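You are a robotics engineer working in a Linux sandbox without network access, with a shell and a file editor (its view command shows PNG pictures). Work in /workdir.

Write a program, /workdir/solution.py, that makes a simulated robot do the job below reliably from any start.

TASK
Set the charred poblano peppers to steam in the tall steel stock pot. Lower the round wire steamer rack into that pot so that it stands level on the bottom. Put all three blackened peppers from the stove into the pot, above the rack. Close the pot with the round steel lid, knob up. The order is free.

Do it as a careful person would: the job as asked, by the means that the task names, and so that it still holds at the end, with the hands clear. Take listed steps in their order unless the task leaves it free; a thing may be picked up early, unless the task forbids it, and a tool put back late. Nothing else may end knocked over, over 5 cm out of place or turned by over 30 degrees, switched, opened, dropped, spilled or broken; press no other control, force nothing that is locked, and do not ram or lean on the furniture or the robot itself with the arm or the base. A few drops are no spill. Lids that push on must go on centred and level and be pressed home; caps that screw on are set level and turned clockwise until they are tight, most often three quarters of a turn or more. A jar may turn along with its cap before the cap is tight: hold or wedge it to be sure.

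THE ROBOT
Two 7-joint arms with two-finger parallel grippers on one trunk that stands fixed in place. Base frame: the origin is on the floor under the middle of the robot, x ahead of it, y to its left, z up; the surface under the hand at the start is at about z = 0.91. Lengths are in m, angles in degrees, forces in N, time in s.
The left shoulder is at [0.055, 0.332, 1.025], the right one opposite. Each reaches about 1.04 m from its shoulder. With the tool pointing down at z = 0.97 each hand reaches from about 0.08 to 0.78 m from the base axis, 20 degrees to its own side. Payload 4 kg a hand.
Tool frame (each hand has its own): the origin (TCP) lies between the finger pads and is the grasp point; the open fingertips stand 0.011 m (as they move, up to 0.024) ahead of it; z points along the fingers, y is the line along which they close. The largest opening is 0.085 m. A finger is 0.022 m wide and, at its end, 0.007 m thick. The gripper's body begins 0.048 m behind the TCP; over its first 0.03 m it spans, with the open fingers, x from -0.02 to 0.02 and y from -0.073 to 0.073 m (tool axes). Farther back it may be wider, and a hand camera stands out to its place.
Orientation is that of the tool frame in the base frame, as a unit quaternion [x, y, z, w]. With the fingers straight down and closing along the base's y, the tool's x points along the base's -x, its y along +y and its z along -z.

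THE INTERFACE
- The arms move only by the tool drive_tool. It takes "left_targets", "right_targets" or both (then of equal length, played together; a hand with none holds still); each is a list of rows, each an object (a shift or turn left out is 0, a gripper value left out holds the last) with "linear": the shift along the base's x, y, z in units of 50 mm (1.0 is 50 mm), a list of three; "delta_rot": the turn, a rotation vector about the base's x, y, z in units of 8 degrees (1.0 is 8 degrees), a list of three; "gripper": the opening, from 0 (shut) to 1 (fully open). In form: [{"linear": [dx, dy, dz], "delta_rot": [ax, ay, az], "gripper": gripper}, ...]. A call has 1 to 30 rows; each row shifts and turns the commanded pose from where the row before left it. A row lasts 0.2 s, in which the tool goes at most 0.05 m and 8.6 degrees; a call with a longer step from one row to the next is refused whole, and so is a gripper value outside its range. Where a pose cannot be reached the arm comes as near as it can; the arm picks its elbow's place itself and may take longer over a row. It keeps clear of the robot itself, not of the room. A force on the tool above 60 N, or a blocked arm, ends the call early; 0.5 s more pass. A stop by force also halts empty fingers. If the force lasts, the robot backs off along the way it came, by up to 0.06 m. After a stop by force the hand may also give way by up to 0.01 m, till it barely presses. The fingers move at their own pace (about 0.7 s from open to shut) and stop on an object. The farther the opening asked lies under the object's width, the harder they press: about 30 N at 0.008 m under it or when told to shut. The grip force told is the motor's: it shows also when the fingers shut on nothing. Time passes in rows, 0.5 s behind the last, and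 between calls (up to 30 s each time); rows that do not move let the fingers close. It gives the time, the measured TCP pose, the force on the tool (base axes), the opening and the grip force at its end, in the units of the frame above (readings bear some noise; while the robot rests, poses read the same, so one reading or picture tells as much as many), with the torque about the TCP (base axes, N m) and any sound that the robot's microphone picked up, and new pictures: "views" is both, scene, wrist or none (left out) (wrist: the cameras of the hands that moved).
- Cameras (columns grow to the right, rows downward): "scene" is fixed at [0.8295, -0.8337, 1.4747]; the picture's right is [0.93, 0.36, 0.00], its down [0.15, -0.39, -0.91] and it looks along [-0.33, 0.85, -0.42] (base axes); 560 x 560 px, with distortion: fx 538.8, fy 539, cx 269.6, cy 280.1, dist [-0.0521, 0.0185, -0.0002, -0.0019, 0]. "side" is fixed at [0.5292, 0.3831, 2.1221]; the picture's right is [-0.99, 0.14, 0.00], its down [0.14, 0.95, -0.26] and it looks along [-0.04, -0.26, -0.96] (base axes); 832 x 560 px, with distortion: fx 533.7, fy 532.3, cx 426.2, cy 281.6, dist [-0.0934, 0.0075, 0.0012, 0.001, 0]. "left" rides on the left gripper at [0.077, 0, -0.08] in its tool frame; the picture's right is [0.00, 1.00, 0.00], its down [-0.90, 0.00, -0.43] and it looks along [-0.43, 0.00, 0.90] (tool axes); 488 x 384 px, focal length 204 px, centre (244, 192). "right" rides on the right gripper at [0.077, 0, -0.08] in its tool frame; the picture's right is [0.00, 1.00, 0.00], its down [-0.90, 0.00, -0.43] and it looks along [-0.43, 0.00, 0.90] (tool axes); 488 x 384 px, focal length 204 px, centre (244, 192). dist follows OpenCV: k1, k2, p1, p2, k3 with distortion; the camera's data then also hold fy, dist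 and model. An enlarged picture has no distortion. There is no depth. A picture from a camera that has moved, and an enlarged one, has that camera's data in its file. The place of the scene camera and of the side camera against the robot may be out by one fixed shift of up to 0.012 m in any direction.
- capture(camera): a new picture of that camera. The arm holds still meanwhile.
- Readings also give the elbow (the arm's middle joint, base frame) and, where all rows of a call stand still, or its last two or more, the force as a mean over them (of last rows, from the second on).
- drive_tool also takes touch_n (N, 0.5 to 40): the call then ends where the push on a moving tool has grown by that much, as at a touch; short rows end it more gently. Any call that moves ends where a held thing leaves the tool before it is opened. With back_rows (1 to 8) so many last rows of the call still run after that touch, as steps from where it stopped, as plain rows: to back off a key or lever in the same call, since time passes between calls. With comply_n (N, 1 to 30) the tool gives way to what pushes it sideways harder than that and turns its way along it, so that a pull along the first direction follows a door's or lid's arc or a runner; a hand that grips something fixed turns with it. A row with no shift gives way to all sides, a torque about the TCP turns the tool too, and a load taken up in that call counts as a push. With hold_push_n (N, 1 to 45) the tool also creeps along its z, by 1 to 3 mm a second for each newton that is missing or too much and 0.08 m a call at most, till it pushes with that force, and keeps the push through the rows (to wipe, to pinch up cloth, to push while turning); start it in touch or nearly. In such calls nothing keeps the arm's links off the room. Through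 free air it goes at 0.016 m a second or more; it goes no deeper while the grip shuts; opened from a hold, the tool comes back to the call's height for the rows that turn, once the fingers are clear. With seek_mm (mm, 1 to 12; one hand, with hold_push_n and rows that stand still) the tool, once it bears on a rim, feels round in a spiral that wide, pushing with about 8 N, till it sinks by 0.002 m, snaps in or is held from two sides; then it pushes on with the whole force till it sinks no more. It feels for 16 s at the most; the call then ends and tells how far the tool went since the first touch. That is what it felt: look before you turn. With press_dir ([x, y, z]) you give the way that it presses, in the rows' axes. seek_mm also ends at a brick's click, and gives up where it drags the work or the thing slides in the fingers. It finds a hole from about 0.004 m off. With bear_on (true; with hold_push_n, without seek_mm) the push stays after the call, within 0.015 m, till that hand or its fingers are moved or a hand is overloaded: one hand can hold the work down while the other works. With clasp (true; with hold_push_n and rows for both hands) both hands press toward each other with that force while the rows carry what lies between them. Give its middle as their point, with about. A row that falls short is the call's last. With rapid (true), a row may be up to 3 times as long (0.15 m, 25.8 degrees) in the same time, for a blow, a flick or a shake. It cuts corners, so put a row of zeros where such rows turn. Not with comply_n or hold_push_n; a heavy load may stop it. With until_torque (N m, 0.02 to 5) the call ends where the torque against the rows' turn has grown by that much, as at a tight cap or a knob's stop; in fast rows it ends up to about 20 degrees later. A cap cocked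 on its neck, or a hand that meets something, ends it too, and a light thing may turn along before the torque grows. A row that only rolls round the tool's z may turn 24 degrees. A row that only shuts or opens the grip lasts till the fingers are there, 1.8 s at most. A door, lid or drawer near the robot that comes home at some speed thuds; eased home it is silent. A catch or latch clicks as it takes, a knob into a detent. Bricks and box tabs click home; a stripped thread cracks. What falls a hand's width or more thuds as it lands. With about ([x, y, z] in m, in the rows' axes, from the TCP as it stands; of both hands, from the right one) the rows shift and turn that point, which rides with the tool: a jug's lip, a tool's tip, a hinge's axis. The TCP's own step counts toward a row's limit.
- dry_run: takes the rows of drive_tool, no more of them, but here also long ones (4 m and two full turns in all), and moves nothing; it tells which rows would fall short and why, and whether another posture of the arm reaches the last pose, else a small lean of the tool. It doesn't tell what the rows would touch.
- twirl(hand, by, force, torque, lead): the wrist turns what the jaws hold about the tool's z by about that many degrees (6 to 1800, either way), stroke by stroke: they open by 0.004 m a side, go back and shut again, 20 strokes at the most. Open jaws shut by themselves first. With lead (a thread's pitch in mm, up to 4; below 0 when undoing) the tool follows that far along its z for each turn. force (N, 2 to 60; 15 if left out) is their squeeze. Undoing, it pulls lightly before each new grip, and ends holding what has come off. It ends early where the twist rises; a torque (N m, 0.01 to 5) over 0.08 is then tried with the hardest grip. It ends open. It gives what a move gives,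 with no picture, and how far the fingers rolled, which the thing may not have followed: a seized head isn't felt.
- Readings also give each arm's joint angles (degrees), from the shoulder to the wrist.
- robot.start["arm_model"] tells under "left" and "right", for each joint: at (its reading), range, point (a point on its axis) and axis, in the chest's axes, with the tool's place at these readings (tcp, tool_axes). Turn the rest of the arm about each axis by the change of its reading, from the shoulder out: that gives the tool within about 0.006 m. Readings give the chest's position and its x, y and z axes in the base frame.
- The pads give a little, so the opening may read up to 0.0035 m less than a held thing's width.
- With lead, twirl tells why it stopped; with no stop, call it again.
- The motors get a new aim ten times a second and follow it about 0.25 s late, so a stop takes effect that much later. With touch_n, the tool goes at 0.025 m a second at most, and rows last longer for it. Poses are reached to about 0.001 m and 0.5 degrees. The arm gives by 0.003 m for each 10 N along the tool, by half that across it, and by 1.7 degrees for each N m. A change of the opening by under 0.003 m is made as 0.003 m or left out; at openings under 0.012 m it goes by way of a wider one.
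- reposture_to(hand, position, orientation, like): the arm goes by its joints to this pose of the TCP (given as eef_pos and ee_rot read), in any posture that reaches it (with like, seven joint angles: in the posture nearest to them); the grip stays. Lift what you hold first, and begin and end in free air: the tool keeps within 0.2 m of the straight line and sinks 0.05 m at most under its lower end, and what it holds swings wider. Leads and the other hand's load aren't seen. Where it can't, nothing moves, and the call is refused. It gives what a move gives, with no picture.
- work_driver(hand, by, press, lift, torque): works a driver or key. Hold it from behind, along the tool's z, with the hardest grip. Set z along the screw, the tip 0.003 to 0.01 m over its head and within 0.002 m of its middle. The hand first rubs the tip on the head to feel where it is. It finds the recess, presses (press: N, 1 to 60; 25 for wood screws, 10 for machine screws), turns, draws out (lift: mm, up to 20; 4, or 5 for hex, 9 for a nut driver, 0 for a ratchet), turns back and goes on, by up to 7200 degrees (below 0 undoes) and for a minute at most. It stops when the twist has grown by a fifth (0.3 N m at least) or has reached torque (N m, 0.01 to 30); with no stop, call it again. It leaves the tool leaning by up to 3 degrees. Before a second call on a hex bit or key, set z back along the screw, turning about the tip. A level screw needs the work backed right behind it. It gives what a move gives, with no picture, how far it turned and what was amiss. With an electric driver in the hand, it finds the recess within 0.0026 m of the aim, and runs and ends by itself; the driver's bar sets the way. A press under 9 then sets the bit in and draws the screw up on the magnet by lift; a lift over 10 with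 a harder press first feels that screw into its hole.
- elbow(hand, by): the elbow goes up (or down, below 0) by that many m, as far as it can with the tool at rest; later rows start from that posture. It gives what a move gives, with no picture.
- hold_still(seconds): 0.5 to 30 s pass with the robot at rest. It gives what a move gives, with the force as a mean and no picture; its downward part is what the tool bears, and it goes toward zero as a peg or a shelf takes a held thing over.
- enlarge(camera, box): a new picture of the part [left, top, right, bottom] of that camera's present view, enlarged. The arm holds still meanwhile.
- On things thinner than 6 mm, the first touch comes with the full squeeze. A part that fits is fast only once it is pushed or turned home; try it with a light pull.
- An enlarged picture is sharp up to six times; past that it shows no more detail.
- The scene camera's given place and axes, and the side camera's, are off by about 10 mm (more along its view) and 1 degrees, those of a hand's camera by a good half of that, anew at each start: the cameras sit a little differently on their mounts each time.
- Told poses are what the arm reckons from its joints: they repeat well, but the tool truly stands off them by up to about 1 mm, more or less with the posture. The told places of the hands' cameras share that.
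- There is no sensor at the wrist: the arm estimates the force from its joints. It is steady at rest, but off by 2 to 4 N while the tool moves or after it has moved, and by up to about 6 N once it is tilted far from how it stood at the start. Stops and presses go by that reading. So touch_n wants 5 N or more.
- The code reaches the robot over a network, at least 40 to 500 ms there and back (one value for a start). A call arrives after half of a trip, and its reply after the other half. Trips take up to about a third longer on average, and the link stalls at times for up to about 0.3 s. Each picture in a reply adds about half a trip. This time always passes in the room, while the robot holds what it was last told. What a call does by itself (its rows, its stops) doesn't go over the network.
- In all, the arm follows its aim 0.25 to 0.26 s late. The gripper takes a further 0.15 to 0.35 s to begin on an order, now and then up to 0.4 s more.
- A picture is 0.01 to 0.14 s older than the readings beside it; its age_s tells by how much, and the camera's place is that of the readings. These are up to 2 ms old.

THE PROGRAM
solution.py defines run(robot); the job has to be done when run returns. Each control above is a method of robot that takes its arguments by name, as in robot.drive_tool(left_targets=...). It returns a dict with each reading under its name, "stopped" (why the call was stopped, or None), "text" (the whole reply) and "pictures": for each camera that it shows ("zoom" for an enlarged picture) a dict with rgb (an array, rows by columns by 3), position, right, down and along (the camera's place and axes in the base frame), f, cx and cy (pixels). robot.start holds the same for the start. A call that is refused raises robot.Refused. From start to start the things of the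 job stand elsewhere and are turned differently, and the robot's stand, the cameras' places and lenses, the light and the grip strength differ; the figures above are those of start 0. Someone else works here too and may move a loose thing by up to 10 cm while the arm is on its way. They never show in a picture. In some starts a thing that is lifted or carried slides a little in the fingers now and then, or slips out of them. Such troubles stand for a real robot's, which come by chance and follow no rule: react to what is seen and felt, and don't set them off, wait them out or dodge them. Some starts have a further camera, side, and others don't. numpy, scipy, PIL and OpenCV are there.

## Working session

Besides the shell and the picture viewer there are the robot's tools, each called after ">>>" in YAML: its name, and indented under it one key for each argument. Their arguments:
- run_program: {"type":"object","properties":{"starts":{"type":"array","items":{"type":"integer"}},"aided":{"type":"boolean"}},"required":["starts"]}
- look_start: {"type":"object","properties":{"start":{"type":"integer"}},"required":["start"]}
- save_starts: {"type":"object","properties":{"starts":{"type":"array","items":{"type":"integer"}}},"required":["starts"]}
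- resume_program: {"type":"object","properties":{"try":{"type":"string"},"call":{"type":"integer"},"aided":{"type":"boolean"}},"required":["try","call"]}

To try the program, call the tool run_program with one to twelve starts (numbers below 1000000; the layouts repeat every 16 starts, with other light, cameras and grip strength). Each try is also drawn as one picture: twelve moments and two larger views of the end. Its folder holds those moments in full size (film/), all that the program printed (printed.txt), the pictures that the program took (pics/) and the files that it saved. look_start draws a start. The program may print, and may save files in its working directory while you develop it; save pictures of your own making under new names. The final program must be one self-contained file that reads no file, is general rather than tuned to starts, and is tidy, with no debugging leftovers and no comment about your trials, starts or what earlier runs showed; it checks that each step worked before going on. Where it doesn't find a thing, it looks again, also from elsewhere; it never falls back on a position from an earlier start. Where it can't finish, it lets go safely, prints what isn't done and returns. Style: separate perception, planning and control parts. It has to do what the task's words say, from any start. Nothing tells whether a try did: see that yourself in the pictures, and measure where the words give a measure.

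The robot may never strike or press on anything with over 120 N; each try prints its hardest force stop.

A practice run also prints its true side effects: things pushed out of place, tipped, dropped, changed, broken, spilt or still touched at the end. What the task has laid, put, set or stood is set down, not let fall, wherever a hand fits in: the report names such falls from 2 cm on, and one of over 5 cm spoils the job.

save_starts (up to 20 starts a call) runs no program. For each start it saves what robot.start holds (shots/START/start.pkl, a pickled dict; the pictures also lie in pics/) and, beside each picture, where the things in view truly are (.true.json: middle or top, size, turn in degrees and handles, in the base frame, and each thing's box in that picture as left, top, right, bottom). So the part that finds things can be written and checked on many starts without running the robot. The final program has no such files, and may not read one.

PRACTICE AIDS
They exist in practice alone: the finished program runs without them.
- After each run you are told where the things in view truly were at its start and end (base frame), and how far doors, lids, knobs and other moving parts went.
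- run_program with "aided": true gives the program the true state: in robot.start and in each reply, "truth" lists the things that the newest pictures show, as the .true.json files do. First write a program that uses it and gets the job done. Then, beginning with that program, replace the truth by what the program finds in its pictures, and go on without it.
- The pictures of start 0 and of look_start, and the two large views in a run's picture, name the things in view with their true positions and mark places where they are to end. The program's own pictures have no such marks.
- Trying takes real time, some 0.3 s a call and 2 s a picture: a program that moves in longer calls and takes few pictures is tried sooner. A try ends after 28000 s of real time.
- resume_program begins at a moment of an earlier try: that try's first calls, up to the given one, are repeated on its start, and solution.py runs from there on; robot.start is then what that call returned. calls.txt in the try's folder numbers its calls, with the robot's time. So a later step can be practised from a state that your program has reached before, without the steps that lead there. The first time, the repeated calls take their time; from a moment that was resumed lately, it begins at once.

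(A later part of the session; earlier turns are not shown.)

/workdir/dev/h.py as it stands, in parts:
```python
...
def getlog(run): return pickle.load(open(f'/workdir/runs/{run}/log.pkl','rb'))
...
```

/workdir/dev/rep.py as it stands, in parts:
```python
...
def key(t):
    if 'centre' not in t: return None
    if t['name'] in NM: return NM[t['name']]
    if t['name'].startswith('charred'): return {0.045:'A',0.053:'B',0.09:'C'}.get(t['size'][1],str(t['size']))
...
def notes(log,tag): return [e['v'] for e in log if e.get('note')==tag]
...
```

>>> run_program:
  starts: [37,41,42,43,44,46,49,56]
  aided: true

```text
start 37: the program ran to its end; ended at 614 s after 327 calls; force stops 0; side effects: none; picture: runs/017_start37/film.png
truly, at the start (base frame, m): steamer rack middle [0.83, 0.27, 0.931], turned -90.0 degrees; tamale pot top [0.514, 0.054, 0.917], turned -14.0 degrees; charred poblano pepper middle [0.651, -0.247, 0.968], turned 70.0 degrees; tamale pot middle [0.514, 0.054, 1.008], turned -14.0 degrees; charred poblano pepper middle [0.713, -0.215, 0.964], turned 73.0 degrees; charred poblano pepper middle [0.685, -0.334, 0.972], turned -144.0 degrees; tamale pot lid middle [0.547, 0.422, 0.942], turned 176.0 degrees; left rear burner knob middle [0.414, -0.255, 0.832], turned to 128.0 degrees (shut 0.0, open 170.0); oven dial middle [0.414, -0.45, 0.832], turned to 0.0 degrees (shut 0.0, open 270.0); burner cap middle [0.65, -0.275, 0.93], turned -90.0 degrees; left front burner knob middle [0.414, -0.145, 0.832], turned to 128.0 degrees (shut 0.0, open 170.0); right rear burner knob middle [0.414, -0.645, 0.832], turned to 128.0 degrees (shut 0.0, open 170.0); burner grate middle [0.765, -0.275, 0.93], turned -90.0 degrees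; burner cap middle [0.65, -0.625, 0.93], turned -90.0 degrees
truly, at the end (base frame, m): steamer rack middle [0.513, 0.052, 0.936], turned -32.0 degrees; tamale pot top [0.514, 0.054, 0.917], turned -14.0 degrees; charred poblano pepper middle [0.465, 0.044, 0.973], turned 11.0 degrees; tamale pot middle [0.514, 0.054, 1.008], turned -14.0 degrees; charred poblano pepper middle [0.567, 0.039, 0.974], turned 131.0 degrees; charred poblano pepper middle [0.53, 0.099, 0.988], turned -168.0 degrees; tamale pot lid middle [0.514, 0.053, 1.126], turned 139.0 degrees; oven dial middle [0.414, -0.45, 0.832], turned to 0.0 degrees (shut 0.0, open 270.0); burner cap middle [0.65, -0.275, 0.93], turned -90.0 degrees; left rear burner knob middle [0.414, -0.255, 0.832], turned to 128.0 degrees (shut 0.0, open 170.0); burner cap middle [0.65, -0.625, 0.93], turned -90.0 degrees; right rear burner knob middle [0.414, -0.645, 0.832], turned to 128.0 degrees (shut 0.0, open 170.0)
truly, parts that move: left rear burner knob turns from 0 (shut) to 170 (open) degrees: 128 at the start, 128 to 128 on the way, 128 at the end; oven dial turns from 0 (shut) to 270 (open) degrees: 0 at the start, 0 to 0 on the way, 0 at the end; left front burner knob turns from 0 (shut) to 170 (open) degrees: 128 at the start, 128 to 128 on the way, 128 at the end; right rear burner knob turns from 0 (shut) to 170 (open) degrees: 128 at the start, 128 to 128 on the way, 128 at the end; top drawer slides from 0 (shut) to 475 (open) mm: 0 at the start, 0 to 0 on the way, 0 at the end; dial turns from 0 (shut) to 355 (open) degrees: 0 at the start, 0 to 0 on the way, 0 at the end
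The peppers lie on the rack in the pot, and the lid is on.

start 41: the program ran to its end; ended at 647 s after 381 calls; force stops 0; side effects: none; picture: runs/017_start41/film.png
truly, at the start (base frame, m): steamer rack middle [0.78, 0.17, 0.931], turned -90.0 degrees; tamale pot top [0.55, -0.03, 0.917], turned 0.0 degrees; charred poblano pepper middle [0.601, -0.347, 0.968], turned 70.0 degrees; tamale pot middle [0.55, -0.03, 1.008], turned 0.0 degrees; charred poblano pepper middle [0.663, -0.315, 0.964], turned 73.0 degrees; charred poblano pepper middle [0.635, -0.434, 0.972], turned -144.0 degrees; tamale pot lid middle [0.472, 0.3, 0.942], turned -62.0 degrees; left rear burner knob middle [0.364, -0.355, 0.832], turned to 128.0 degrees (shut 0.0, open 170.0); burner cap middle [0.6, -0.375, 0.93], turned -90.0 degrees; left front burner knob middle [0.364, -0.245, 0.832], turned to 128.0 degrees (shut 0.0, open 170.0); oven dial middle [0.364, -0.55, 0.832], turned to 0.0 degrees (shut 0.0, open 270.0); burner grate middle [0.715, -0.375, 0.93], turned -90.0 degrees; tongs middle [0.457, 0.672, 0.927], turned 0.0 degrees
truly, at the end (base frame, m): steamer rack middle [0.549, -0.029, 0.936], turned -36.0 degrees; tamale pot top [0.55, -0.03, 0.917], turned 0.0 degrees; charred poblano pepper middle [0.546, -0.076, 0.973], turned 66.0 degrees; tamale pot middle [0.55, -0.03, 1.008], turned 0.0 degrees; charred poblano pepper middle [0.512, -0.014, 0.974], turned 8.0 degrees; charred poblano pepper middle [0.574, -0.009, 0.995], turned 162.0 degrees; tamale pot lid middle [0.552, -0.031, 1.127], turned -94.0 degrees; burner cap middle [0.6, -0.375, 0.93], turned -90.0 degrees; left rear burner knob middle [0.364, -0.355, 0.832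], turned to 128.0 degrees (shut 0.0, open 170.0); tongs middle [0.457, 0.672, 0.927], turned 0.0 degrees; burner grate middle [0.715, -0.375, 0.93], turned -90.0 degrees; left front burner knob middle [0.364, -0.245, 0.832], turned to 128.0 degrees (shut 0.0, open 170.0)
truly, parts that move: left rear burner knob turns from 0 (shut) to 170 (open) degrees: 128 at the start, 128 to 128 on the way, 128 at the end; left front burner knob turns from 0 (shut) to 170 (open) degrees: 128 at the start, 128 to 128 on the way, 128 at the end; oven dial turns from 0 (shut) to 270 (open) degrees: 0 at the start, 0 to 0 on the way, 0 at the end; dial turns from 0 (shut) to 355 (open) degrees: 0 at the start, 0 to 0 on the way, 0 at the end
Looking again, as the right arm stopped: stopped in row 3 (right hand): the held thing left the tool; the commanded pose is now the measured one.
The peppers lie on the rack in the pot, and the lid is on.

start 42: the program ran to its end; ended at 495 s after 314 calls; force stops 0; side effects: none; picture: runs/017_start42/film.png
truly, at the start (base frame, m): steamer rack middle [0.767, 0.232, 0.931], turned 86.0 degrees; tamale pot top [0.55, -0.03, 0.917], turned 0.0 degrees; charred poblano pepper middle [0.601, -0.347, 0.968], turned 70.0 degrees; tamale pot middle [0.55, -0.03, 1.008], turned 0.0 degrees; charred poblano pepper middle [0.663, -0.315, 0.964], turned 73.0 degrees; charred poblano pepper middle [0.635, -0.434, 0.972], turned -144.0 degrees; tamale pot lid middle [0.462, 0.343, 0.942], turned -5.0 degrees; left rear burner knob middle [0.364, -0.355, 0.832], turned to 128.0 degrees (shut 0.0, open 170.0); burner cap middle [0.6, -0.375, 0.93], turned -90.0 degrees; left front burner knob middle [0.364, -0.245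, 0.832], turned to 128.0 degrees (shut 0.0, open 170.0); oven dial middle [0.364, -0.55, 0.832], turned to 0.0 degrees (shut 0.0, open 270.0); burner grate middle [0.715, -0.375, 0.93], turned -90.0 degrees; tongs middle [0.457, 0.672, 0.927], turned 0.0 degrees
truly, at the end (base frame, m): steamer rack middle [0.55, -0.031, 0.936], turned 143.0 degrees; tamale pot top [0.55, -0.03, 0.917], turned 0.0 degrees; charred poblano pepper middle [0.506, -0.022, 0.973], turned -30.0 degrees; tamale pot middle [0.55, -0.03, 1.008], turned 0.0 degrees; charred poblano pepper middle [0.589, -0.057, 0.974], turned 122.0 degrees; charred poblano pepper middle [0.562, 0.0, 0.993], turned -84.0 degrees; tamale pot lid middle [0.551, -0.03, 1.126], turned -44.0 degrees; burner cap middle [0.6, -0.375, 0.93], turned -90.0 degrees; left rear burner knob middle [0.364, -0.355, 0.832], turned to 128.0 degrees (shut 0.0, open 170.0); tongs middle [0.457, 0.672, 0.927], turned 0.0 degrees; burner grate middle [0.715, -0.375, 0.93], turned -90.0 degrees; left front burner knob middle [0.364, -0.245, 0.832], turned to 128.0 degrees (shut 0.0, open 170.0)
truly, parts that move: left rear burner knob turns from 0 (shut) to 170 (open) degrees: 128 at the start, 128 to 128 on the way, 128 at the end; left front burner knob turns from 0 (shut) to 170 (open) degrees: 128 at the start, 128 to 128 on the way, 128 at the end; oven dial turns from 0 (shut) to 270 (open) degrees: 0 at the start, 0 to 0 on the way, 0 at the end; dial turns from 0 (shut) to 355 (open) degrees: 0 at the start, 0 to 0 on the way, 0 at the end
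The peppers lie on the rack in the pot, and the lid is on.

start 43: the program ran to its end; ended at 554 s after 311 calls; force stops 0; side effects: none; picture: runs/017_start43/film.png
truly, at the start (base frame, m): steamer rack middle [0.83, 0.27, 0.931], turned -90.0 degrees; tamale pot top [0.494, 0.052, 0.917], turned 87.0 degrees; charred poblano pepper middle [0.651, -0.247, 0.968], turned 70.0 degrees; tamale pot middle [0.494, 0.052, 1.008], turned 87.0 degrees; charred poblano pepper middle [0.713, -0.215, 0.964], turned 73.0 degrees; charred poblano pepper middle [0.685, -0.334, 0.972], turned -144.0 degrees; tamale pot lid middle [0.499, 0.411, 0.942], turned -15.0 degrees; left rear burner knob middle [0.414, -0.255, 0.832], turned to 128.0 degrees (shut 0.0, open 170.0); oven dial middle [0.414, -0.45, 0.832], turned to 0.0 degrees (shut 0.0, open 270.0); burner cap middle [0.65, -0.275, 0.93], turned -90.0 degrees; left front burner knob middle [0.414, -0.145, 0.832], turned to 128.0 degrees (shut 0.0, open 170.0); right rear burner knob middle [0.414, -0.645, 0.832], turned to 128.0 degrees (shut 0.0, open 170.0); burner grate middle [0.765, -0.275, 0.93], turned -90.0 degrees; burner cap middle [0.65, -0.625, 0.93], turned -90.0 degrees
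truly, at the end (base frame, m): steamer rack middle [0.494, 0.053, 0.936], turned -33.0 degrees; tamale pot top [0.494, 0.052, 0.917], turned 87.0 degrees; charred poblano pepper middle [0.53, 0.015, 0.973], turned 117.0 degrees; tamale pot middle [0.494, 0.052, 1.008], turned 87.0 degrees; charred poblano pepper middle [0.46, 0.041, 0.973], turned -45.0 degrees; charred poblano pepper middle [0.516, 0.085, 0.987], turned 165.0 degrees; tamale pot lid middle [0.495, 0.051, 1.126], turned -58.0 degrees; oven dial middle [0.414, -0.45, 0.832], turned to 0.0 degrees (shut 0.0, open 270.0); burner cap middle [0.65, -0.275, 0.93], turned -90.0 degrees; left rear burner knob middle [0.414, -0.255, 0.832], turned to 128.0 degrees (shut 0.0, open 170.0); burner cap middle [0.65, -0.625, 0.93], turned -90.0 degrees; right rear burner knob middle [0.414, -0.645, 0.832], turned to 128.0 degrees (shut 0.0, open 170.0); burner grate middle [0.765, -0.275, 0.93], turned -90.0 degrees
truly, parts that move: left rear burner knob turns from 0 (shut) to 170 (open) degrees: 128 at the start, 128 to 128 on the way, 128 at the end; oven dial turns from 0 (shut) to 270 (open) degrees: 0 at the start, 0 to 0 on the way, 0 at the end; left front burner knob turns from 0 (shut) to 170 (open) degrees: 128 at the start, 128 to 128 on the way, 128 at the end; right rear burner knob turns from 0 (shut) to 170 (open) degrees: 128 at the start, 128 to 128 on the way, 128 at the end; top drawer slides from 0 (shut) to 475 (open) mm: 0 at the start, 0 to 0 on the way, 0 at the end; dial turns from 0 (shut) to 355 (open) degrees: 0 at the start, 0 to 0 on the way, 0 at the end
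The peppers lie on the rack in the pot, and the lid is on.

start 44: the program ran to its end; ended at 687 s after 338 calls; force stops 0; side effects: none; picture: runs/017_start44/film.png
truly, at the start (base frame, m): steamer rack middle [0.759, 0.347, 0.931], turned -87.0 degrees; tamale pot top [0.728, 0.011, 0.917], turned -13.0 degrees; charred poblano pepper middle [0.601, -0.297, 0.968], turned 70.0 degrees; tamale pot middle [0.728, 0.011, 1.008], turned -13.0 degrees; charred poblano pepper middle [0.663, -0.265, 0.964], turned 73.0 degrees; charred poblano pepper middle [0.635, -0.384, 0.972], turned -144.0 degrees; tamale pot lid middle [0.45, 0.317, 0.942], turned 1.0 degrees; left rear burner knob middle [0.364, -0.305, 0.832], turned to 128.0 degrees (shut 0.0, open 170.0); burner cap middle [0.6, -0.325, 0.93], turned -90.0 degrees; left front burner knob middle [0.364, -0.195, 0.832], turned to 128.0 degrees (shut 0.0, open 170.0); oven dial middle [0.364, -0.5, 0.832], turned to 0.0 degrees (shut 0.0, open 270.0); burner grate middle [0.715, -0.325, 0.93], turned -90.0 degrees; tongs middle [0.457, 0.722, 0.927], turned 0.0 degrees
truly, at the end (base frame, m): steamer rack middle [0.725, 0.01, 0.936], turned -35.0 degrees; tamale pot top [0.728, 0.011, 0.917], turned -12.0 degrees; charred poblano pepper middle [0.775, -0.018, 0.973], turned 134.0 degrees; tamale pot middle [0.728, 0.011, 1.008], turned -12.0 degrees; charred poblano pepper middle [0.715, 0.063, 0.977], turned 87.0 degrees; charred poblano pepper middle [0.733, -0.004, 1.008], turned 119.0 degrees; tamale pot lid middle [0.727, 0.011, 1.126], turned -29.0 degrees; burner cap middle [0.6, -0.325, 0.93], turned -90.0 degrees; left rear burner knob middle [0.364, -0.305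, 0.832], turned to 128.0 degrees (shut 0.0, open 170.0); burner grate middle [0.715, -0.325, 0.93], turned -90.0 degrees; burner cap middle [0.6, -0.675, 0.93], turned -90.0 degrees; tongs middle [0.457, 0.722, 0.927], turned 0.0 degrees; left front burner knob middle [0.364, -0.195, 0.832], turned to 128.0 degrees (shut 0.0, open 170.0)
truly, parts that move: left rear burner knob turns from 0 (shut) to 170 (open) degrees: 128 at the start, 128 to 128 on the way, 128 at the end; left front burner knob turns from 0 (shut) to 170 (open) degrees: 128 at the start, 128 to 128 on the way, 128 at the end; oven dial turns from 0 (shut) to 270 (open) degrees: 0 at the start, 0 to 0 on the way, 0 at the end; top drawer slides from 0 (shut) to 475 (open) mm: 0 at the start, 0 to 0 on the way, 0 at the end; dial turns from 0 (shut) to 355 (open) degrees: 0 at the start, 0 to 0 on the way, 0 at the end; kitchen scale tare button slides from 0 (shut) to 2 (open) mm: -0 at the start, -0 to -0 on the way, -0 at the end; second drawer slides from 0 (shut) to 475 (open) mm: 0 at the start, 0 to 0 on the way, 0 at the end
Looking again, as the thing to take has moved.
The peppers lie on the rack in the pot, and the lid is on.

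start 46: the program ran to its end; ended at 539 s after 322 calls; force stops 0; side effects: none; picture: runs/017_start46/film.png
truly, at the start (base frame, m): steamer rack middle [0.828, 0.136, 0.931], turned 102.0 degrees; tamale pot top [0.528, 0.028, 0.918], turned 176.0 degrees; charred poblano pepper middle [0.651, -0.247, 0.968], turned 70.0 degrees; tamale pot middle [0.528, 0.029, 1.008], turned 176.0 degrees; charred poblano pepper middle [0.713, -0.215, 0.964], turned 73.0 degrees; charred poblano pepper middle [0.685, -0.334, 0.972], turned -144.0 degrees; tamale pot lid middle [0.506, 0.427, 0.942], turned -174.0 degrees; left rear burner knob middle [0.414, -0.255, 0.832], turned to 128.0 degrees (shut 0.0, open 170.0); oven dial middle [0.414, -0.45, 0.832], turned to 0.0 degrees (shut 0.0, open 270.0); burner cap middle [0.65, -0.275, 0.93], turned -90.0 degrees; left front burner knob middle [0.414, -0.145, 0.832], turned to 128.0 degrees (shut 0.0, open 170.0); right rear burner knob middle [0.414, -0.645, 0.832], turned to 128.0 degrees (shut 0.0, open 170.0); burner grate middle [0.765, -0.275, 0.93], turned -90.0 degrees; burner cap middle [0.65, -0.625, 0.93], turned -90.0 degrees
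truly, at the end (base frame, m): steamer rack middle [0.527, 0.03, 0.937], turned 147.0 degrees; tamale pot top [0.528, 0.028, 0.918], turned 176.0 degrees; charred poblano pepper middle [0.515, -0.023, 0.974], turned 55.0 degrees; tamale pot middle [0.528, 0.029, 1.008], turned 176.0 degrees; charred poblano pepper middle [0.494, 0.056, 0.974], turned -6.0 degrees; charred poblano pepper middle [0.559, 0.026, 0.996], turned 137.0 degrees; tamale pot lid middle [0.529, 0.028, 1.127], turned 139.0 degrees; oven dial middle [0.414, -0.45, 0.832], turned to 0.0 degrees (shut 0.0, open 270.0); burner cap middle [0.65, -0.275, 0.93], turned -90.0 degrees; left rear burner knob middle [0.414, -0.255, 0.832], turned to 128.0 degrees (shut 0.0, open 170.0); burner cap middle [0.65, -0.625, 0.93], turned -90.0 degrees; right rear burner knob middle [0.414, -0.645, 0.832], turned to 128.0 degrees (shut 0.0, open 170.0)
truly, parts that move: left rear burner knob turns from 0 (shut) to 170 (open) degrees: 128 at the start, 128 to 128 on the way, 128 at the end; oven dial turns from 0 (shut) to 270 (open) degrees: 0 at the start, 0 to 0 on the way, 0 at the end; left front burner knob turns from 0 (shut) to 170 (open) degrees: 128 at the start, 128 to 128 on the way, 128 at the end; right rear burner knob turns from 0 (shut) to 170 (open) degrees: 128 at the start, 128 to 128 on the way, 128 at the end; top drawer slides from 0 (shut) to 475 (open) mm: 0 at the start, 0 to 0 on the way, 0 at the end; dial turns from 0 (shut) to 355 (open) degrees: 0 at the start, 0 to 0 on the way, 0 at the end
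The peppers lie on the rack in the pot, and the lid is on.

start 49: the program ran to its end; ended at 750 s after 474 calls; force stops 0; side effects: none; picture: runs/017_start49/film.png
truly, at the start (base frame, m): steamer rack middle [0.809, 0.208, 0.931], turned 88.0 degrees; tamale pot top [0.498, 0.065, 0.917], turned 76.0 degrees; charred poblano pepper middle [0.601, -0.297, 0.968], turned 70.0 degrees; tamale pot middle [0.498, 0.065, 1.008], turned 76.0 degrees; charred poblano pepper middle [0.663, -0.265, 0.964], turned 73.0 degrees; charred poblano pepper middle [0.635, -0.384, 0.972], turned -144.0 degrees; tamale pot lid middle [0.451, 0.419, 0.942], turned -95.0 degrees; left rear burner knob middle [0.364, -0.305, 0.832], turned to 128.0 degrees (shut 0.0, open 170.0); burner cap middle [0.6, -0.325, 0.93], turned -90.0 degrees; left front burner knob middle [0.364, -0.195, 0.832], turned to 128.0 degrees (shut 0.0, open 170.0); oven dial middle [0.364, -0.5, 0.832], turned to 0.0 degrees (shut 0.0, open 270.0); burner grate middle [0.715, -0.325, 0.93], turned -90.0 degrees; tongs middle [0.457, 0.722, 0.927], turned 0.0 degrees
truly, at the end (base frame, m): steamer rack middle [0.497, 0.065, 0.936], turned 149.0 degrees; tamale pot top [0.498, 0.065, 0.917], turned 76.0 degrees; charred poblano pepper middle [0.496, 0.012, 0.973], turned 78.0 degrees; tamale pot middle [0.498, 0.065, 1.008], turned 76.0 degrees; charred poblano pepper middle [0.46, 0.083, 0.974], turned 9.0 degrees; charred poblano pepper middle [0.526, 0.083, 0.993], turned 159.0 degrees; tamale pot lid middle [0.5, 0.064, 1.126], turned -139.0 degrees; burner cap middle [0.6, -0.325, 0.93], turned -90.0 degrees; left rear burner knob middle [0.364, -0.305, 0.832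], turned to 128.0 degrees (shut 0.0, open 170.0); burner grate middle [0.715, -0.325, 0.93], turned -90.0 degrees; tongs middle [0.457, 0.722, 0.927], turned 0.0 degrees; burner cap middle [0.6, -0.675, 0.93], turned -90.0 degrees; left front burner knob middle [0.364, -0.195, 0.832], turned to 128.0 degrees (shut 0.0, open 170.0)
truly, parts that move: left rear burner knob turns from 0 (shut) to 170 (open) degrees: 128 at the start, 128 to 128 on the way, 128 at the end; left front burner knob turns from 0 (shut) to 170 (open) degrees: 128 at the start, 128 to 128 on the way, 128 at the end; oven dial turns from 0 (shut) to 270 (open) degrees: 0 at the start, 0 to 0 on the way, 0 at the end; top drawer slides from 0 (shut) to 475 (open) mm: 0 at the start, 0 to 0 on the way, 0 at the end; dial turns from 0 (shut) to 355 (open) degrees: 0 at the start, 0 to 0 on the way, 0 at the end; second drawer slides from 0 (shut) to 475 (open) mm: 0 at the start, 0 to 0 on the way, 0 at the end
Looking again, as the right arm stopped: stopped in row 1 (right hand): the held thing left the tool; the commanded pose is now the measured one.
Looking again, as the right arm stopped: stopped in row 3 (right hand): the held thing left the tool; the commanded pose is now the measured one.
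Looking again, as the right arm stopped: stopped in row 1 (right hand): the held thing left the tool; the commanded pose is now the measured one.
The peppers lie on the rack in the pot, and the lid is on.

start 56: the program ran to its end; ended at 498 s after 312 calls; force stops 0; side effects: none; picture: runs/017_start56/film.png
truly, at the start (base frame, m): steamer rack middle [0.831, 0.185, 0.931], turned 179.0 degrees; tamale pot top [0.551, -0.031, 0.918], turned -179.0 degrees; charred poblano pepper middle [0.651, -0.297, 0.968], turned 70.0 degrees; tamale pot middle [0.551, -0.03, 1.009], turned -179.0 degrees; charred poblano pepper middle [0.713, -0.265, 0.964], turned 73.0 degrees; charred poblano pepper middle [0.685, -0.384, 0.972], turned -144.0 degrees; tamale pot lid middle [0.543, 0.345, 0.942], turned -154.0 degrees; left rear burner knob middle [0.414, -0.305, 0.832], turned to 128.0 degrees (shut 0.0, open 170.0); left front burner knob middle [0.414, -0.195, 0.832], turned to 128.0 degrees (shut 0.0, open 170.0); burner cap middle [0.65, -0.325, 0.93], turned -90.0 degrees; oven dial middle [0.414, -0.5, 0.832], turned to 0.0 degrees (shut 0.0, open 270.0); burner grate middle [0.765, -0.325, 0.93], turned -90.0 degrees
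truly, at the end (base frame, m): steamer rack middle [0.551, -0.03, 0.937], turned 144.0 degrees; tamale pot top [0.551, -0.031, 0.918], turned -179.0 degrees; charred poblano pepper middle [0.52, -0.073, 0.974], turned 30.0 degrees; tamale pot middle [0.551, -0.03, 1.009], turned -179.0 degrees; charred poblano pepper middle [0.525, -0.006, 0.974], turned -24.0 degrees; charred poblano pepper middle [0.583, -0.038, 0.993], turned 109.0 degrees; tamale pot lid middle [0.55, -0.03, 1.127], turned 168.0 degrees; burner cap middle [0.65, -0.325, 0.93], turned -90.0 degrees; oven dial middle [0.414, -0.5, 0.832], turned to 0.0 degrees (shut 0.0, open 270.0); left rear burner knob middle [0.414, -0.305, 0.832], turned to 128.0 degrees (shut 0.0, open 170.0); tongs middle [0.507, 0.722, 0.927], turned 0.0 degrees; left front burner knob middle [0.414, -0.195, 0.832], turned to 128.0 degrees (shut 0.0, open 170.0); burner grate middle [0.765, -0.325, 0.93], turned -90.0 degrees; burner cap middle [0.65, -0.675, 0.93], turned -90.0 degrees
truly, parts that move: left rear burner knob turns from 0 (shut) to 170 (open) degrees: 128 at the start, 128 to 128 on the way, 128 at the end; left front burner knob turns from 0 (shut) to 170 (open) degrees: 128 at the start, 128 to 128 on the way, 128 at the end; oven dial turns from 0 (shut) to 270 (open) degrees: 0 at the start, 0 to 0 on the way, 0 at the end; top drawer slides from 0 (shut) to 475 (open) mm: 0 at the start, 0 to 0 on the way, 0 at the end; dial turns from 0 (shut) to 355 (open) degrees: 0 at the start, 0 to 0 on the way, 0 at the end
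The peppers lie on the rack in the pot, and the lid is on.
```

```bash
cd /workdir/dev; python brief.py 017; python rep.py 017_start46:40:75 | cut -c1-170
```

```text
start37 F23 cal152 T1 g-1 r0.60 b0 g-6 b53 g-2 b144 g7 b480 hand(12mm 5deg 0.52) w3/0.26 g7
start41 F34 T0 g-0 r0.60 b0 g-2 b49 g-4 b133 <265 stop take_pepper  the held thing left the > [265 the right arm stopped: stopped in row 3 (right hand): the held thing l] b130 g9 b526 w9/0.22 g7
start42 F24 g-1 r0.56 b0 g-5 b42 g-6 b125 g8 b486 w3/0.27 g6
start43 F21 cal143 T-1 g1 r0.51 b0 g-4 b56 g-1 b146 g1 b470 w1/0.30 g4
start44 F30 cal151 g0 r0.56 b0 g-1 b66 g3 b153 g4 b732 [302 the thing to take has moved] insp-lid0.12 w9/0.28 g4
start46 F28 T-3 g-1 r0.64 b0 g-0 b56 g2 b145 g-10 b526 hand(12mm 4deg 0.62) w6/0.28 g3
start49 F33 cal184 T-2 g-0 r0.53 b0 <129 stop take_pepper  the held thing left the > [129 the right arm stopped: stopped in row 1 (right hand): the held thing l] b0 <176 stop take_pepper  the held thing left the > [176 the right arm stopped: stopped in row 3 (right hand): the held thing l] b0 <224 stop take_pepper  the held thing left the > [224 the right arm stopped: stopped in row 1 (right hand): the held thing l] b0 g-4 b47 g
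start56 F29 cal138 g6 r0.51 b0 g-5 b55 g-2 b132 g8 b528 w3/0.27 g6
== 017_start46
   40 inspect pot S([0.5287 0.0286 1.104 ] tilt 0.0 yaw 0 sc 0.75)
   42 inspect rack S([0.8282 0.1356 0.9503] tilt 0.0 yaw 102 sc 0.72)
   42 grasp cost 1.4900 pose P([0.8269 0.1415 0.954 ] -78 [24.  9.]) opening 0.0510 width 0.0450 spread 0.0065
   46 hover S([0.8295 0.1342 0.9478] tilt 1.1 yaw 102 sc 0.66) S([0.8282 0.1356 0.949 ] tilt 0.0 yaw 102 sc 0.72)
   48 width 0.0445 35.7000 0.0450
   49   truth rack [0.829 0.136 0.939] yaw 104.0 tilt 1
   52 STOP ['lower', 'take_rack'] stopped in row 9 (left hand): the force on the tool changed by as much [0.8227 0.1365 0.9515] [-0.4  1.   3.4]
   52   truth rack [0.828 0.136 0.931] yaw 168.0 tilt 0
   52 turn gap P([0.8227 0.1365 0.9515] -14 [24.   9.4]) P([0.8224 0.1371 0.954 ] -14 [24.  9.])
   56 inspect rack S([0.8281 0.1359 0.9496] tilt 0.0 yaw 168 sc 0.76)
   56 grasp cost 0.4844 pose P([0.8339 0.1347 0.954 ] -12 [20.  0.]) opening 0.0510 width 0.0450 spread 0.0065
   60 hover S([0.8301 0.1351 0.9487] tilt 1.6 yaw 168 sc 0.76) S([0.8281 0.1359 0.949 ] tilt 0.0 yaw 168 sc 0.76)
   62 width 0.0448 35.7000 0.0450
   63   truth rack [0.837 0.134 1.187] yaw 168.0 tilt 25
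   64   truth rack [0.528 0.029 1.177] yaw 147.0 tilt 0
   65 in hand S([0.5303 0.0278 1.1947] tilt 2.5 yaw 147 sc 0.63) S([0.5287 0.0286 1.195 ] tilt 0.0 yaw 147 sc 0.76)
   65 pot S([0.5285 0.0291 1.102 ] tilt 0.0 yaw 0 sc 0.46) S([0.5287 0.0286 1.102 ] tilt 0.0 yaw 0 sc 0.75)
   65 landing P([0.5318 0.0267 0.9595] -33 [22.5 -0.3])
   66   truth rack [0.527 0.03  1.156] yaw 147.0 tilt 2
   67   truth rack [0.527 0.03  1.01 ] yaw 147.0 tilt 2
   68   truth rack [0.527 0.03  0.951] yaw 147.0 tilt 2
   69 STOP ['lower', 'put_rack'] stopped in row 12 (left hand): the force on the tool changed by as muc [0.5323 0.0267 0.9582] [-1.4 -0.1  3.5]
   69   truth rack [0.527 0.03  0.937] yaw 147.0 tilt 0
   69 gap -0.0013
   75 inspect pot S([0.5283 0.0285 1.1021] tilt 0.0 yaw 0 sc 0.76)
```

```bash
cd /workdir/dev; cat > t23.py <<'E'
from rep import *
def show(run,lo,hi,h='right',who='ABC'):
    print('==',run)
    for e in getlog(run):
        if 'n' in e and lo<=e['n']<=hi and e['call']=='drive_tool':
            r=e['reply'];T={key(t):t for t in r.get('truth') or [] if key(t)}
            print(e['n'],[s for s in e['stack'] if s not in('_drive','move','go')][:2],'t%.1f'%e['clock'],'z %.4f'%r[h+'_eef_pos'][2],'w %.4f F %.1f'%(r[h+'_gripper_width'],r[h+'_grasp_force']),(r['stopped'] or '')[-75:-48],' '.join('%s%s/%d/%d'%(k,np.array(T[k]['centre']),T[k]['yaw'],T[k]['tilt']) for k in who if k in T))
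a=sys.argv
show(a[1],int(a[2]),int(a[3]),who=a[4])
E
python t23.py 017_start49 124 132 A; python t23.py 017_start49 170 179 AB;python t23.py 017_start49 219 226 AB; python t23.py 017_start41 259 268 C;  python t23.py 016_start36 242 249 C; python rep.py 017_start49:110:270 | grep pinch
```

```text
== 017_start49
124 ['reach_for', 'take_pepper'] t224.6 z 1.0265 w 0.0532 F 0.0  A[ 0.601 -0.297  0.968]/70/3
126 ['reach_for', 'take_pepper'] t227.8 z 0.9771 w 0.0532 F 0.1  A[ 0.601 -0.297  0.968]/70/3
127 ['grip', 'take_pepper'] t229.0 z 0.9774 w 0.0452 F 0.1  A[ 0.6   -0.297  0.968]/67/2
128 ['grip', 'squeeze'] t230.4 z 0.9776 w 0.0405 F 26.5  A[ 0.6   -0.297  0.968]/63/3
129 ['take_pepper', 'put_pepper'] t231.0 z 0.9793 w 0.0423 F 0.4 ): the held thing left the  A[ 0.6   -0.297  0.968]/63/1
130 ['rise', 'let_go'] t231.9 z 0.9793 w 0.0428 F 0.7  A[ 0.6   -0.297  0.968]/63/1
131 ['grip', 'let_go'] t232.8 z 0.9793 w 0.0428 F 1.1  A[ 0.6   -0.297  0.968]/63/1
132 ['let_go', 'let_go'] t233.6 z 0.9793 w 0.0428 F 1.1  A[ 0.6   -0.297  0.968]/63/1
== 017_start49
170 ['reach_for', 'take_pepper'] t283.4 z 1.0171 w 0.0733 F 0.0  A[ 0.6   -0.297  0.968]/63/2 B[ 0.664 -0.265  0.964]/74/12
172 ['reach_for', 'take_pepper'] t286.4 z 0.9672 w 0.0733 F 0.0  A[ 0.6   -0.297  0.968]/63/2 B[ 0.664 -0.265  0.964]/74/12
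173 ['grip', 'take_pepper'] t287.8 z 0.9672 w 0.0553 F 0.0  A[ 0.6   -0.297  0.968]/63/2 B[ 0.664 -0.265  0.964]/74/12
174 ['grip', 'squeeze'] t289.2 z 0.9674 w 0.0524 F 0.7  A[ 0.6   -0.297  0.968]/63/2 B[ 0.664 -0.265  0.964]/74/12
175 ['grip', 'squeeze'] t290.2 z 0.9682 w 0.0488 F 33.3  A[ 0.6   -0.297  0.968]/63/2 B[ 0.663 -0.265  0.964]/72/12
176 ['take_pepper', 'put_pepper'] t291.3 z 0.9766 w 0.0517 F 9.6 ): the held thing left the  A[ 0.6   -0.297  0.968]/63/2 B[ 0.663 -0.265  0.964]/72/12
177 ['rise', 'let_go'] t292.2 z 0.9765 w 0.0508 F 5.7  A[ 0.6   -0.297  0.968]/63/2 B[ 0.663 -0.265  0.964]/72/12
178 ['grip', 'let_go'] t293.0 z 0.9765 w 0.0508 F 5.9  A[ 0.6   -0.297  0.968]/63/2 B[ 0.663 -0.265  0.964]/72/12
179 ['let_go', 'let_go'] t293.9 z 0.9765 w 0.0508 F 6.3  A[ 0.6   -0.297  0.968]/63/2 B[ 0.663 -0.265  0.964]/72/12
== 017_start49
219 ['reach_for', 'take_pepper'] t346.3 z 1.0274 w 0.0559 F 0.0  A[ 0.6   -0.297  0.968]/63/2 B[ 0.663 -0.265  0.964]/70/15
221 ['reach_for', 'take_pepper'] t349.5 z 0.9776 w 0.0559 F 0.3  A[ 0.6   -0.297  0.968]/63/2 B[ 0.663 -0.265  0.964]/70/15
222 ['grip', 'take_pepper'] t350.7 z 0.9778 w 0.0449 F 1.7  A[ 0.601 -0.296  0.968]/59/2 B[ 0.666 -0.266  0.964]/70/11
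223 ['grip', 'squeeze'] t352.1 z 0.9789 w 0.0396 F 28.0  A[ 0.602 -0.295  0.968]/53/3 B[ 0.669 -0.267  0.964]/73/11
224 ['take_pepper', 'put_pepper'] t352.8 z 0.9803 w 0.0420 F 1.9 ): the held thing left the  A[ 0.602 -0.294  0.969]/53/1 B[ 0.669 -0.267  0.964]/73/11
225 ['rise', 'let_go'] t353.6 z 0.9804 w 0.0420 F 2.1  A[ 0.602 -0.294  0.969]/53/1 B[ 0.669 -0.267  0.964]/73/11
226 ['grip', 'let_go'] t354.5 z 0.9804 w 0.0420 F 2.1  A[ 0.602 -0.294  0.969]/53/1 B[ 0.669 -0.267  0.964]/73/11
== 017_start41
259 ['reach_for', 'take_pepper'] t443.9 z 1.0201 w 0.0851 F 0.0  C[ 0.635 -0.434  0.972]/-144/0
261 ['reach_for', 'take_pepper'] t447.0 z 0.9700 w 0.0851 F 0.1  C[ 0.635 -0.434  0.972]/-144/0
262 ['grip', 'take_pepper'] t448.3 z 0.9703 w 0.0772 F 0.1  C[ 0.636 -0.434  0.972]/-144/0
263 ['grip', 'squeeze'] t449.8 z 0.9705 w 0.0743 F 0.8  C[ 0.636 -0.434  0.972]/-144/0
264 ['grip', 'squeeze'] t451.1 z 0.9718 w 0.0700 F 34.5  C[ 0.636 -0.434  0.972]/-144/0
265 ['take_pepper', 'put_pepper'] t452.0 z 0.9763 w 0.0727 F 10.6 ): the held thing left the  C[ 0.636 -0.435  0.972]/-144/0
266 ['rise', 'let_go'] t453.0 z 0.9765 w 0.0724 F 6.3  C[ 0.636 -0.435  0.972]/-144/0
267 ['grip', 'let_go'] t453.9 z 0.9764 w 0.0724 F 6.9  C[ 0.636 -0.435  0.972]/-144/0
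268 ['let_go', 'let_go'] t454.8 z 0.9764 w 0.0724 F 6.5  C[ 0.636 -0.435  0.972]/-144/0
== 016_start36
242 ['reach_for', 'take_pepper'] t429.2 z 0.9704 w 0.0851 F 0.0  C[ 0.635 -0.384  0.972]/-144/0
243 ['grip', 'take_pepper'] t430.7 z 0.9707 w 0.0812 F 0.1  C[ 0.635 -0.384  0.972]/-144/0
244 ['grip', 'squeeze'] t432.1 z 0.9707 w 0.0785 F 0.5  C[ 0.635 -0.383  0.972]/-144/0
245 ['grip', 'squeeze'] t433.6 z 0.9721 w 0.0736 F 31.1  C[ 0.635 -0.383  0.972]/-145/0
246 ['take_pepper', 'put_pepper'] t434.4 z 0.9737 w 0.0772 F 8.8 ): the held thing left the  C[ 0.635 -0.383  0.972]/-145/0
247 ['rise', 'let_go'] t435.3 z 0.9739 w 0.0769 F 5.3  C[ 0.635 -0.383  0.972]/-145/0
248 ['grip', 'let_go'] t436.3 z 0.9739 w 0.0769 F 5.8  C[ 0.635 -0.383  0.972]/-145/0
249 ['let_go', 'let_go'] t437.2 z 0.9739 w 0.0769 F 5.1  C[ 0.635 -0.383  0.972]/-145/0
   121 pinch cost 1.8909 pose P([ 0.6023 -0.2943  0.9776] 58 [0. 0.]) opening 0.0530 width 0.0430 spread 0.0120
   167 pinch cost 2.4457 pose P([ 0.6696 -0.2535  0.9671] 62 [0. 0.]) opening 0.0730 width 0.0530 spread 0.0120
   216 pinch cost 3.7098 pose P([ 0.5976 -0.2999  0.9784] 49 [0. 0.]) opening 0.0560 width 0.0420 spread 0.0120
   262 pinch cost 2.3199 pose P([ 0.6092 -0.2865  0.9751] 44 [0. 0.]) opening 0.0590 width 0.0430 spread 0.0120
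```

```bash
cd /workdir/dev; cat > t24.py <<'E'
from rep import *
rows=[]
for d in sorted(glob.glob('../runs/016*')+glob.glob('../runs/017*')):
    run=d.split('/')[-1];log=getlog(run);F=0;seq=None;S=[]
    mx=[x[1] for x in notes(log,'width') if len(x)==3][0]
    for e in log:
        if e.get('note')=='pinch': aim=e['v'][0]['width']+0.002;seq=[];S.append(seq)
        if e.get('call')=='drive_tool' and 'right_targets' in e['kw']:
            r=e['reply']
            if 'squeeze' in e['stack']:
                aim-=0.0031 if F<10 else 0.001 if F<17 else 0.0003
                seq.append(((r['right_gripper_width']-aim)*1000,r['right_grasp_force']))
                rows.append(seq[-1]+(mx,))
            F=r['right_grasp_force']
    if run[-2:] in('36','41','43','49','35'):
        for q in S[:3]: print(run[-2:],'%.0f'%mx,' '.join('%.1f:%.0f'%x for x in q if x[1]>3)[:200])
a=np.array(rows)
for lo in np.arange(-4,10,1.0):
    m=(a[:,0]>=lo)&(a[:,0]<lo+1)
    if m.any(): print(lo,m.sum(),np.percentile(a[m,1],[0,10,50,90,100]).round(1))
E
python t24.py
```

```text
35 33 -0.1:10 3.5:11 4.0:12 4.6:18 4.9:17 5.2:18 5.5:18 5.8:18 6.1:19 6.4:17 6.7:18 6.6:21 6.9:21 7.2:26
35 33 1.8:7 4.1:13 4.7:16 5.2:19 5.5:18 5.8:19 6.1:19 6.4:19 6.7:19 7.0:21 7.3:21 7.3:26
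35 33 -1.5:24 2.6:8 4.5:15 5.2:18 5.5:19 5.8:19 6.1:19 6.4:19 6.7:19 7.0:21 7.3:20 7.2:26
36 43 1.0:14 2.0:11 3.0:15 3.4:20 3.7:20 4.0:20 4.3:20 4.3:24 4.6:24 4.9:24 5.2:24 5.1:23 5.4:23 5.3:26
36 43 1.6:9 4.0:18 4.3:18 4.6:21 4.9:20 4.6:24 4.9:24 5.2:24 5.5:24 5.8:24 6.1:24 6.1:26
36 43 -1.2:31
41 42 2.3:9 4.5:20 4.8:21 5.1:24 5.4:24 5.7:24 6.0:24 6.3:24 6.6:24 6.2:30 6.5:25
41 42 1.9:6 3.7:14 4.3:18 4.6:19 4.9:20 5.2:21 5.2:24 5.5:24 5.8:24 6.1:24 6.4:23 6.7:24 5.7:23 6.0:24 6.3:24 6.6:24 6.0:24 6.3:24 6.6:24 6.6:24 6.5:25
41 42 -0.8:34
43 21 2.8:6 5.1:12 6.1:12 7.1:13 7.8:17 8.8:21 9.1:21
43 21 3.0:7 5.8:12 6.8:12 7.3:13 8.3:17 9.0:21 9.3:21
43 21 2.8:5 4.8:10 7.4:13 8.1:17 8.6:21 8.9:20 8.9:21 9.2:21
49 37 -1.4:26
49 37 -0.0:33
49 37 -1.3:28
-3.0 1 [16.8 16.8 16.8 16.8 16.8]
-2.0 9 [ 0.1  0.8 23.3 28.6 31.1]
-1.0 5 [ 0.1  0.3  9.6 34.  34.5]
0.0 44 [ 0.   0.1  0.8  2.5 14.3]
1.0 27 [ 0.1  1.9  5.3  7.3 10.8]
2.0 30 [ 4.6  5.1  7.4 10.7 14.8]
3.0 40 [ 0.1  8.4 14.1 18.5 20.4]
4.0 108 [ 9.  13.5 18.4 22.4 24.5]
5.0 145 [10.8 14.9 20.9 24.1 29.4]
6.0 156 [11.5 16.2 22.8 26.7 30.6]
7.0 114 [ 0.2 16.5 22.3 26.2 31. ]
8.0 81 [16.7 17.5 22.2 23.4 29.1]
9.0 20 [ 0.5 20.8 22.  23.1 23.6]
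```

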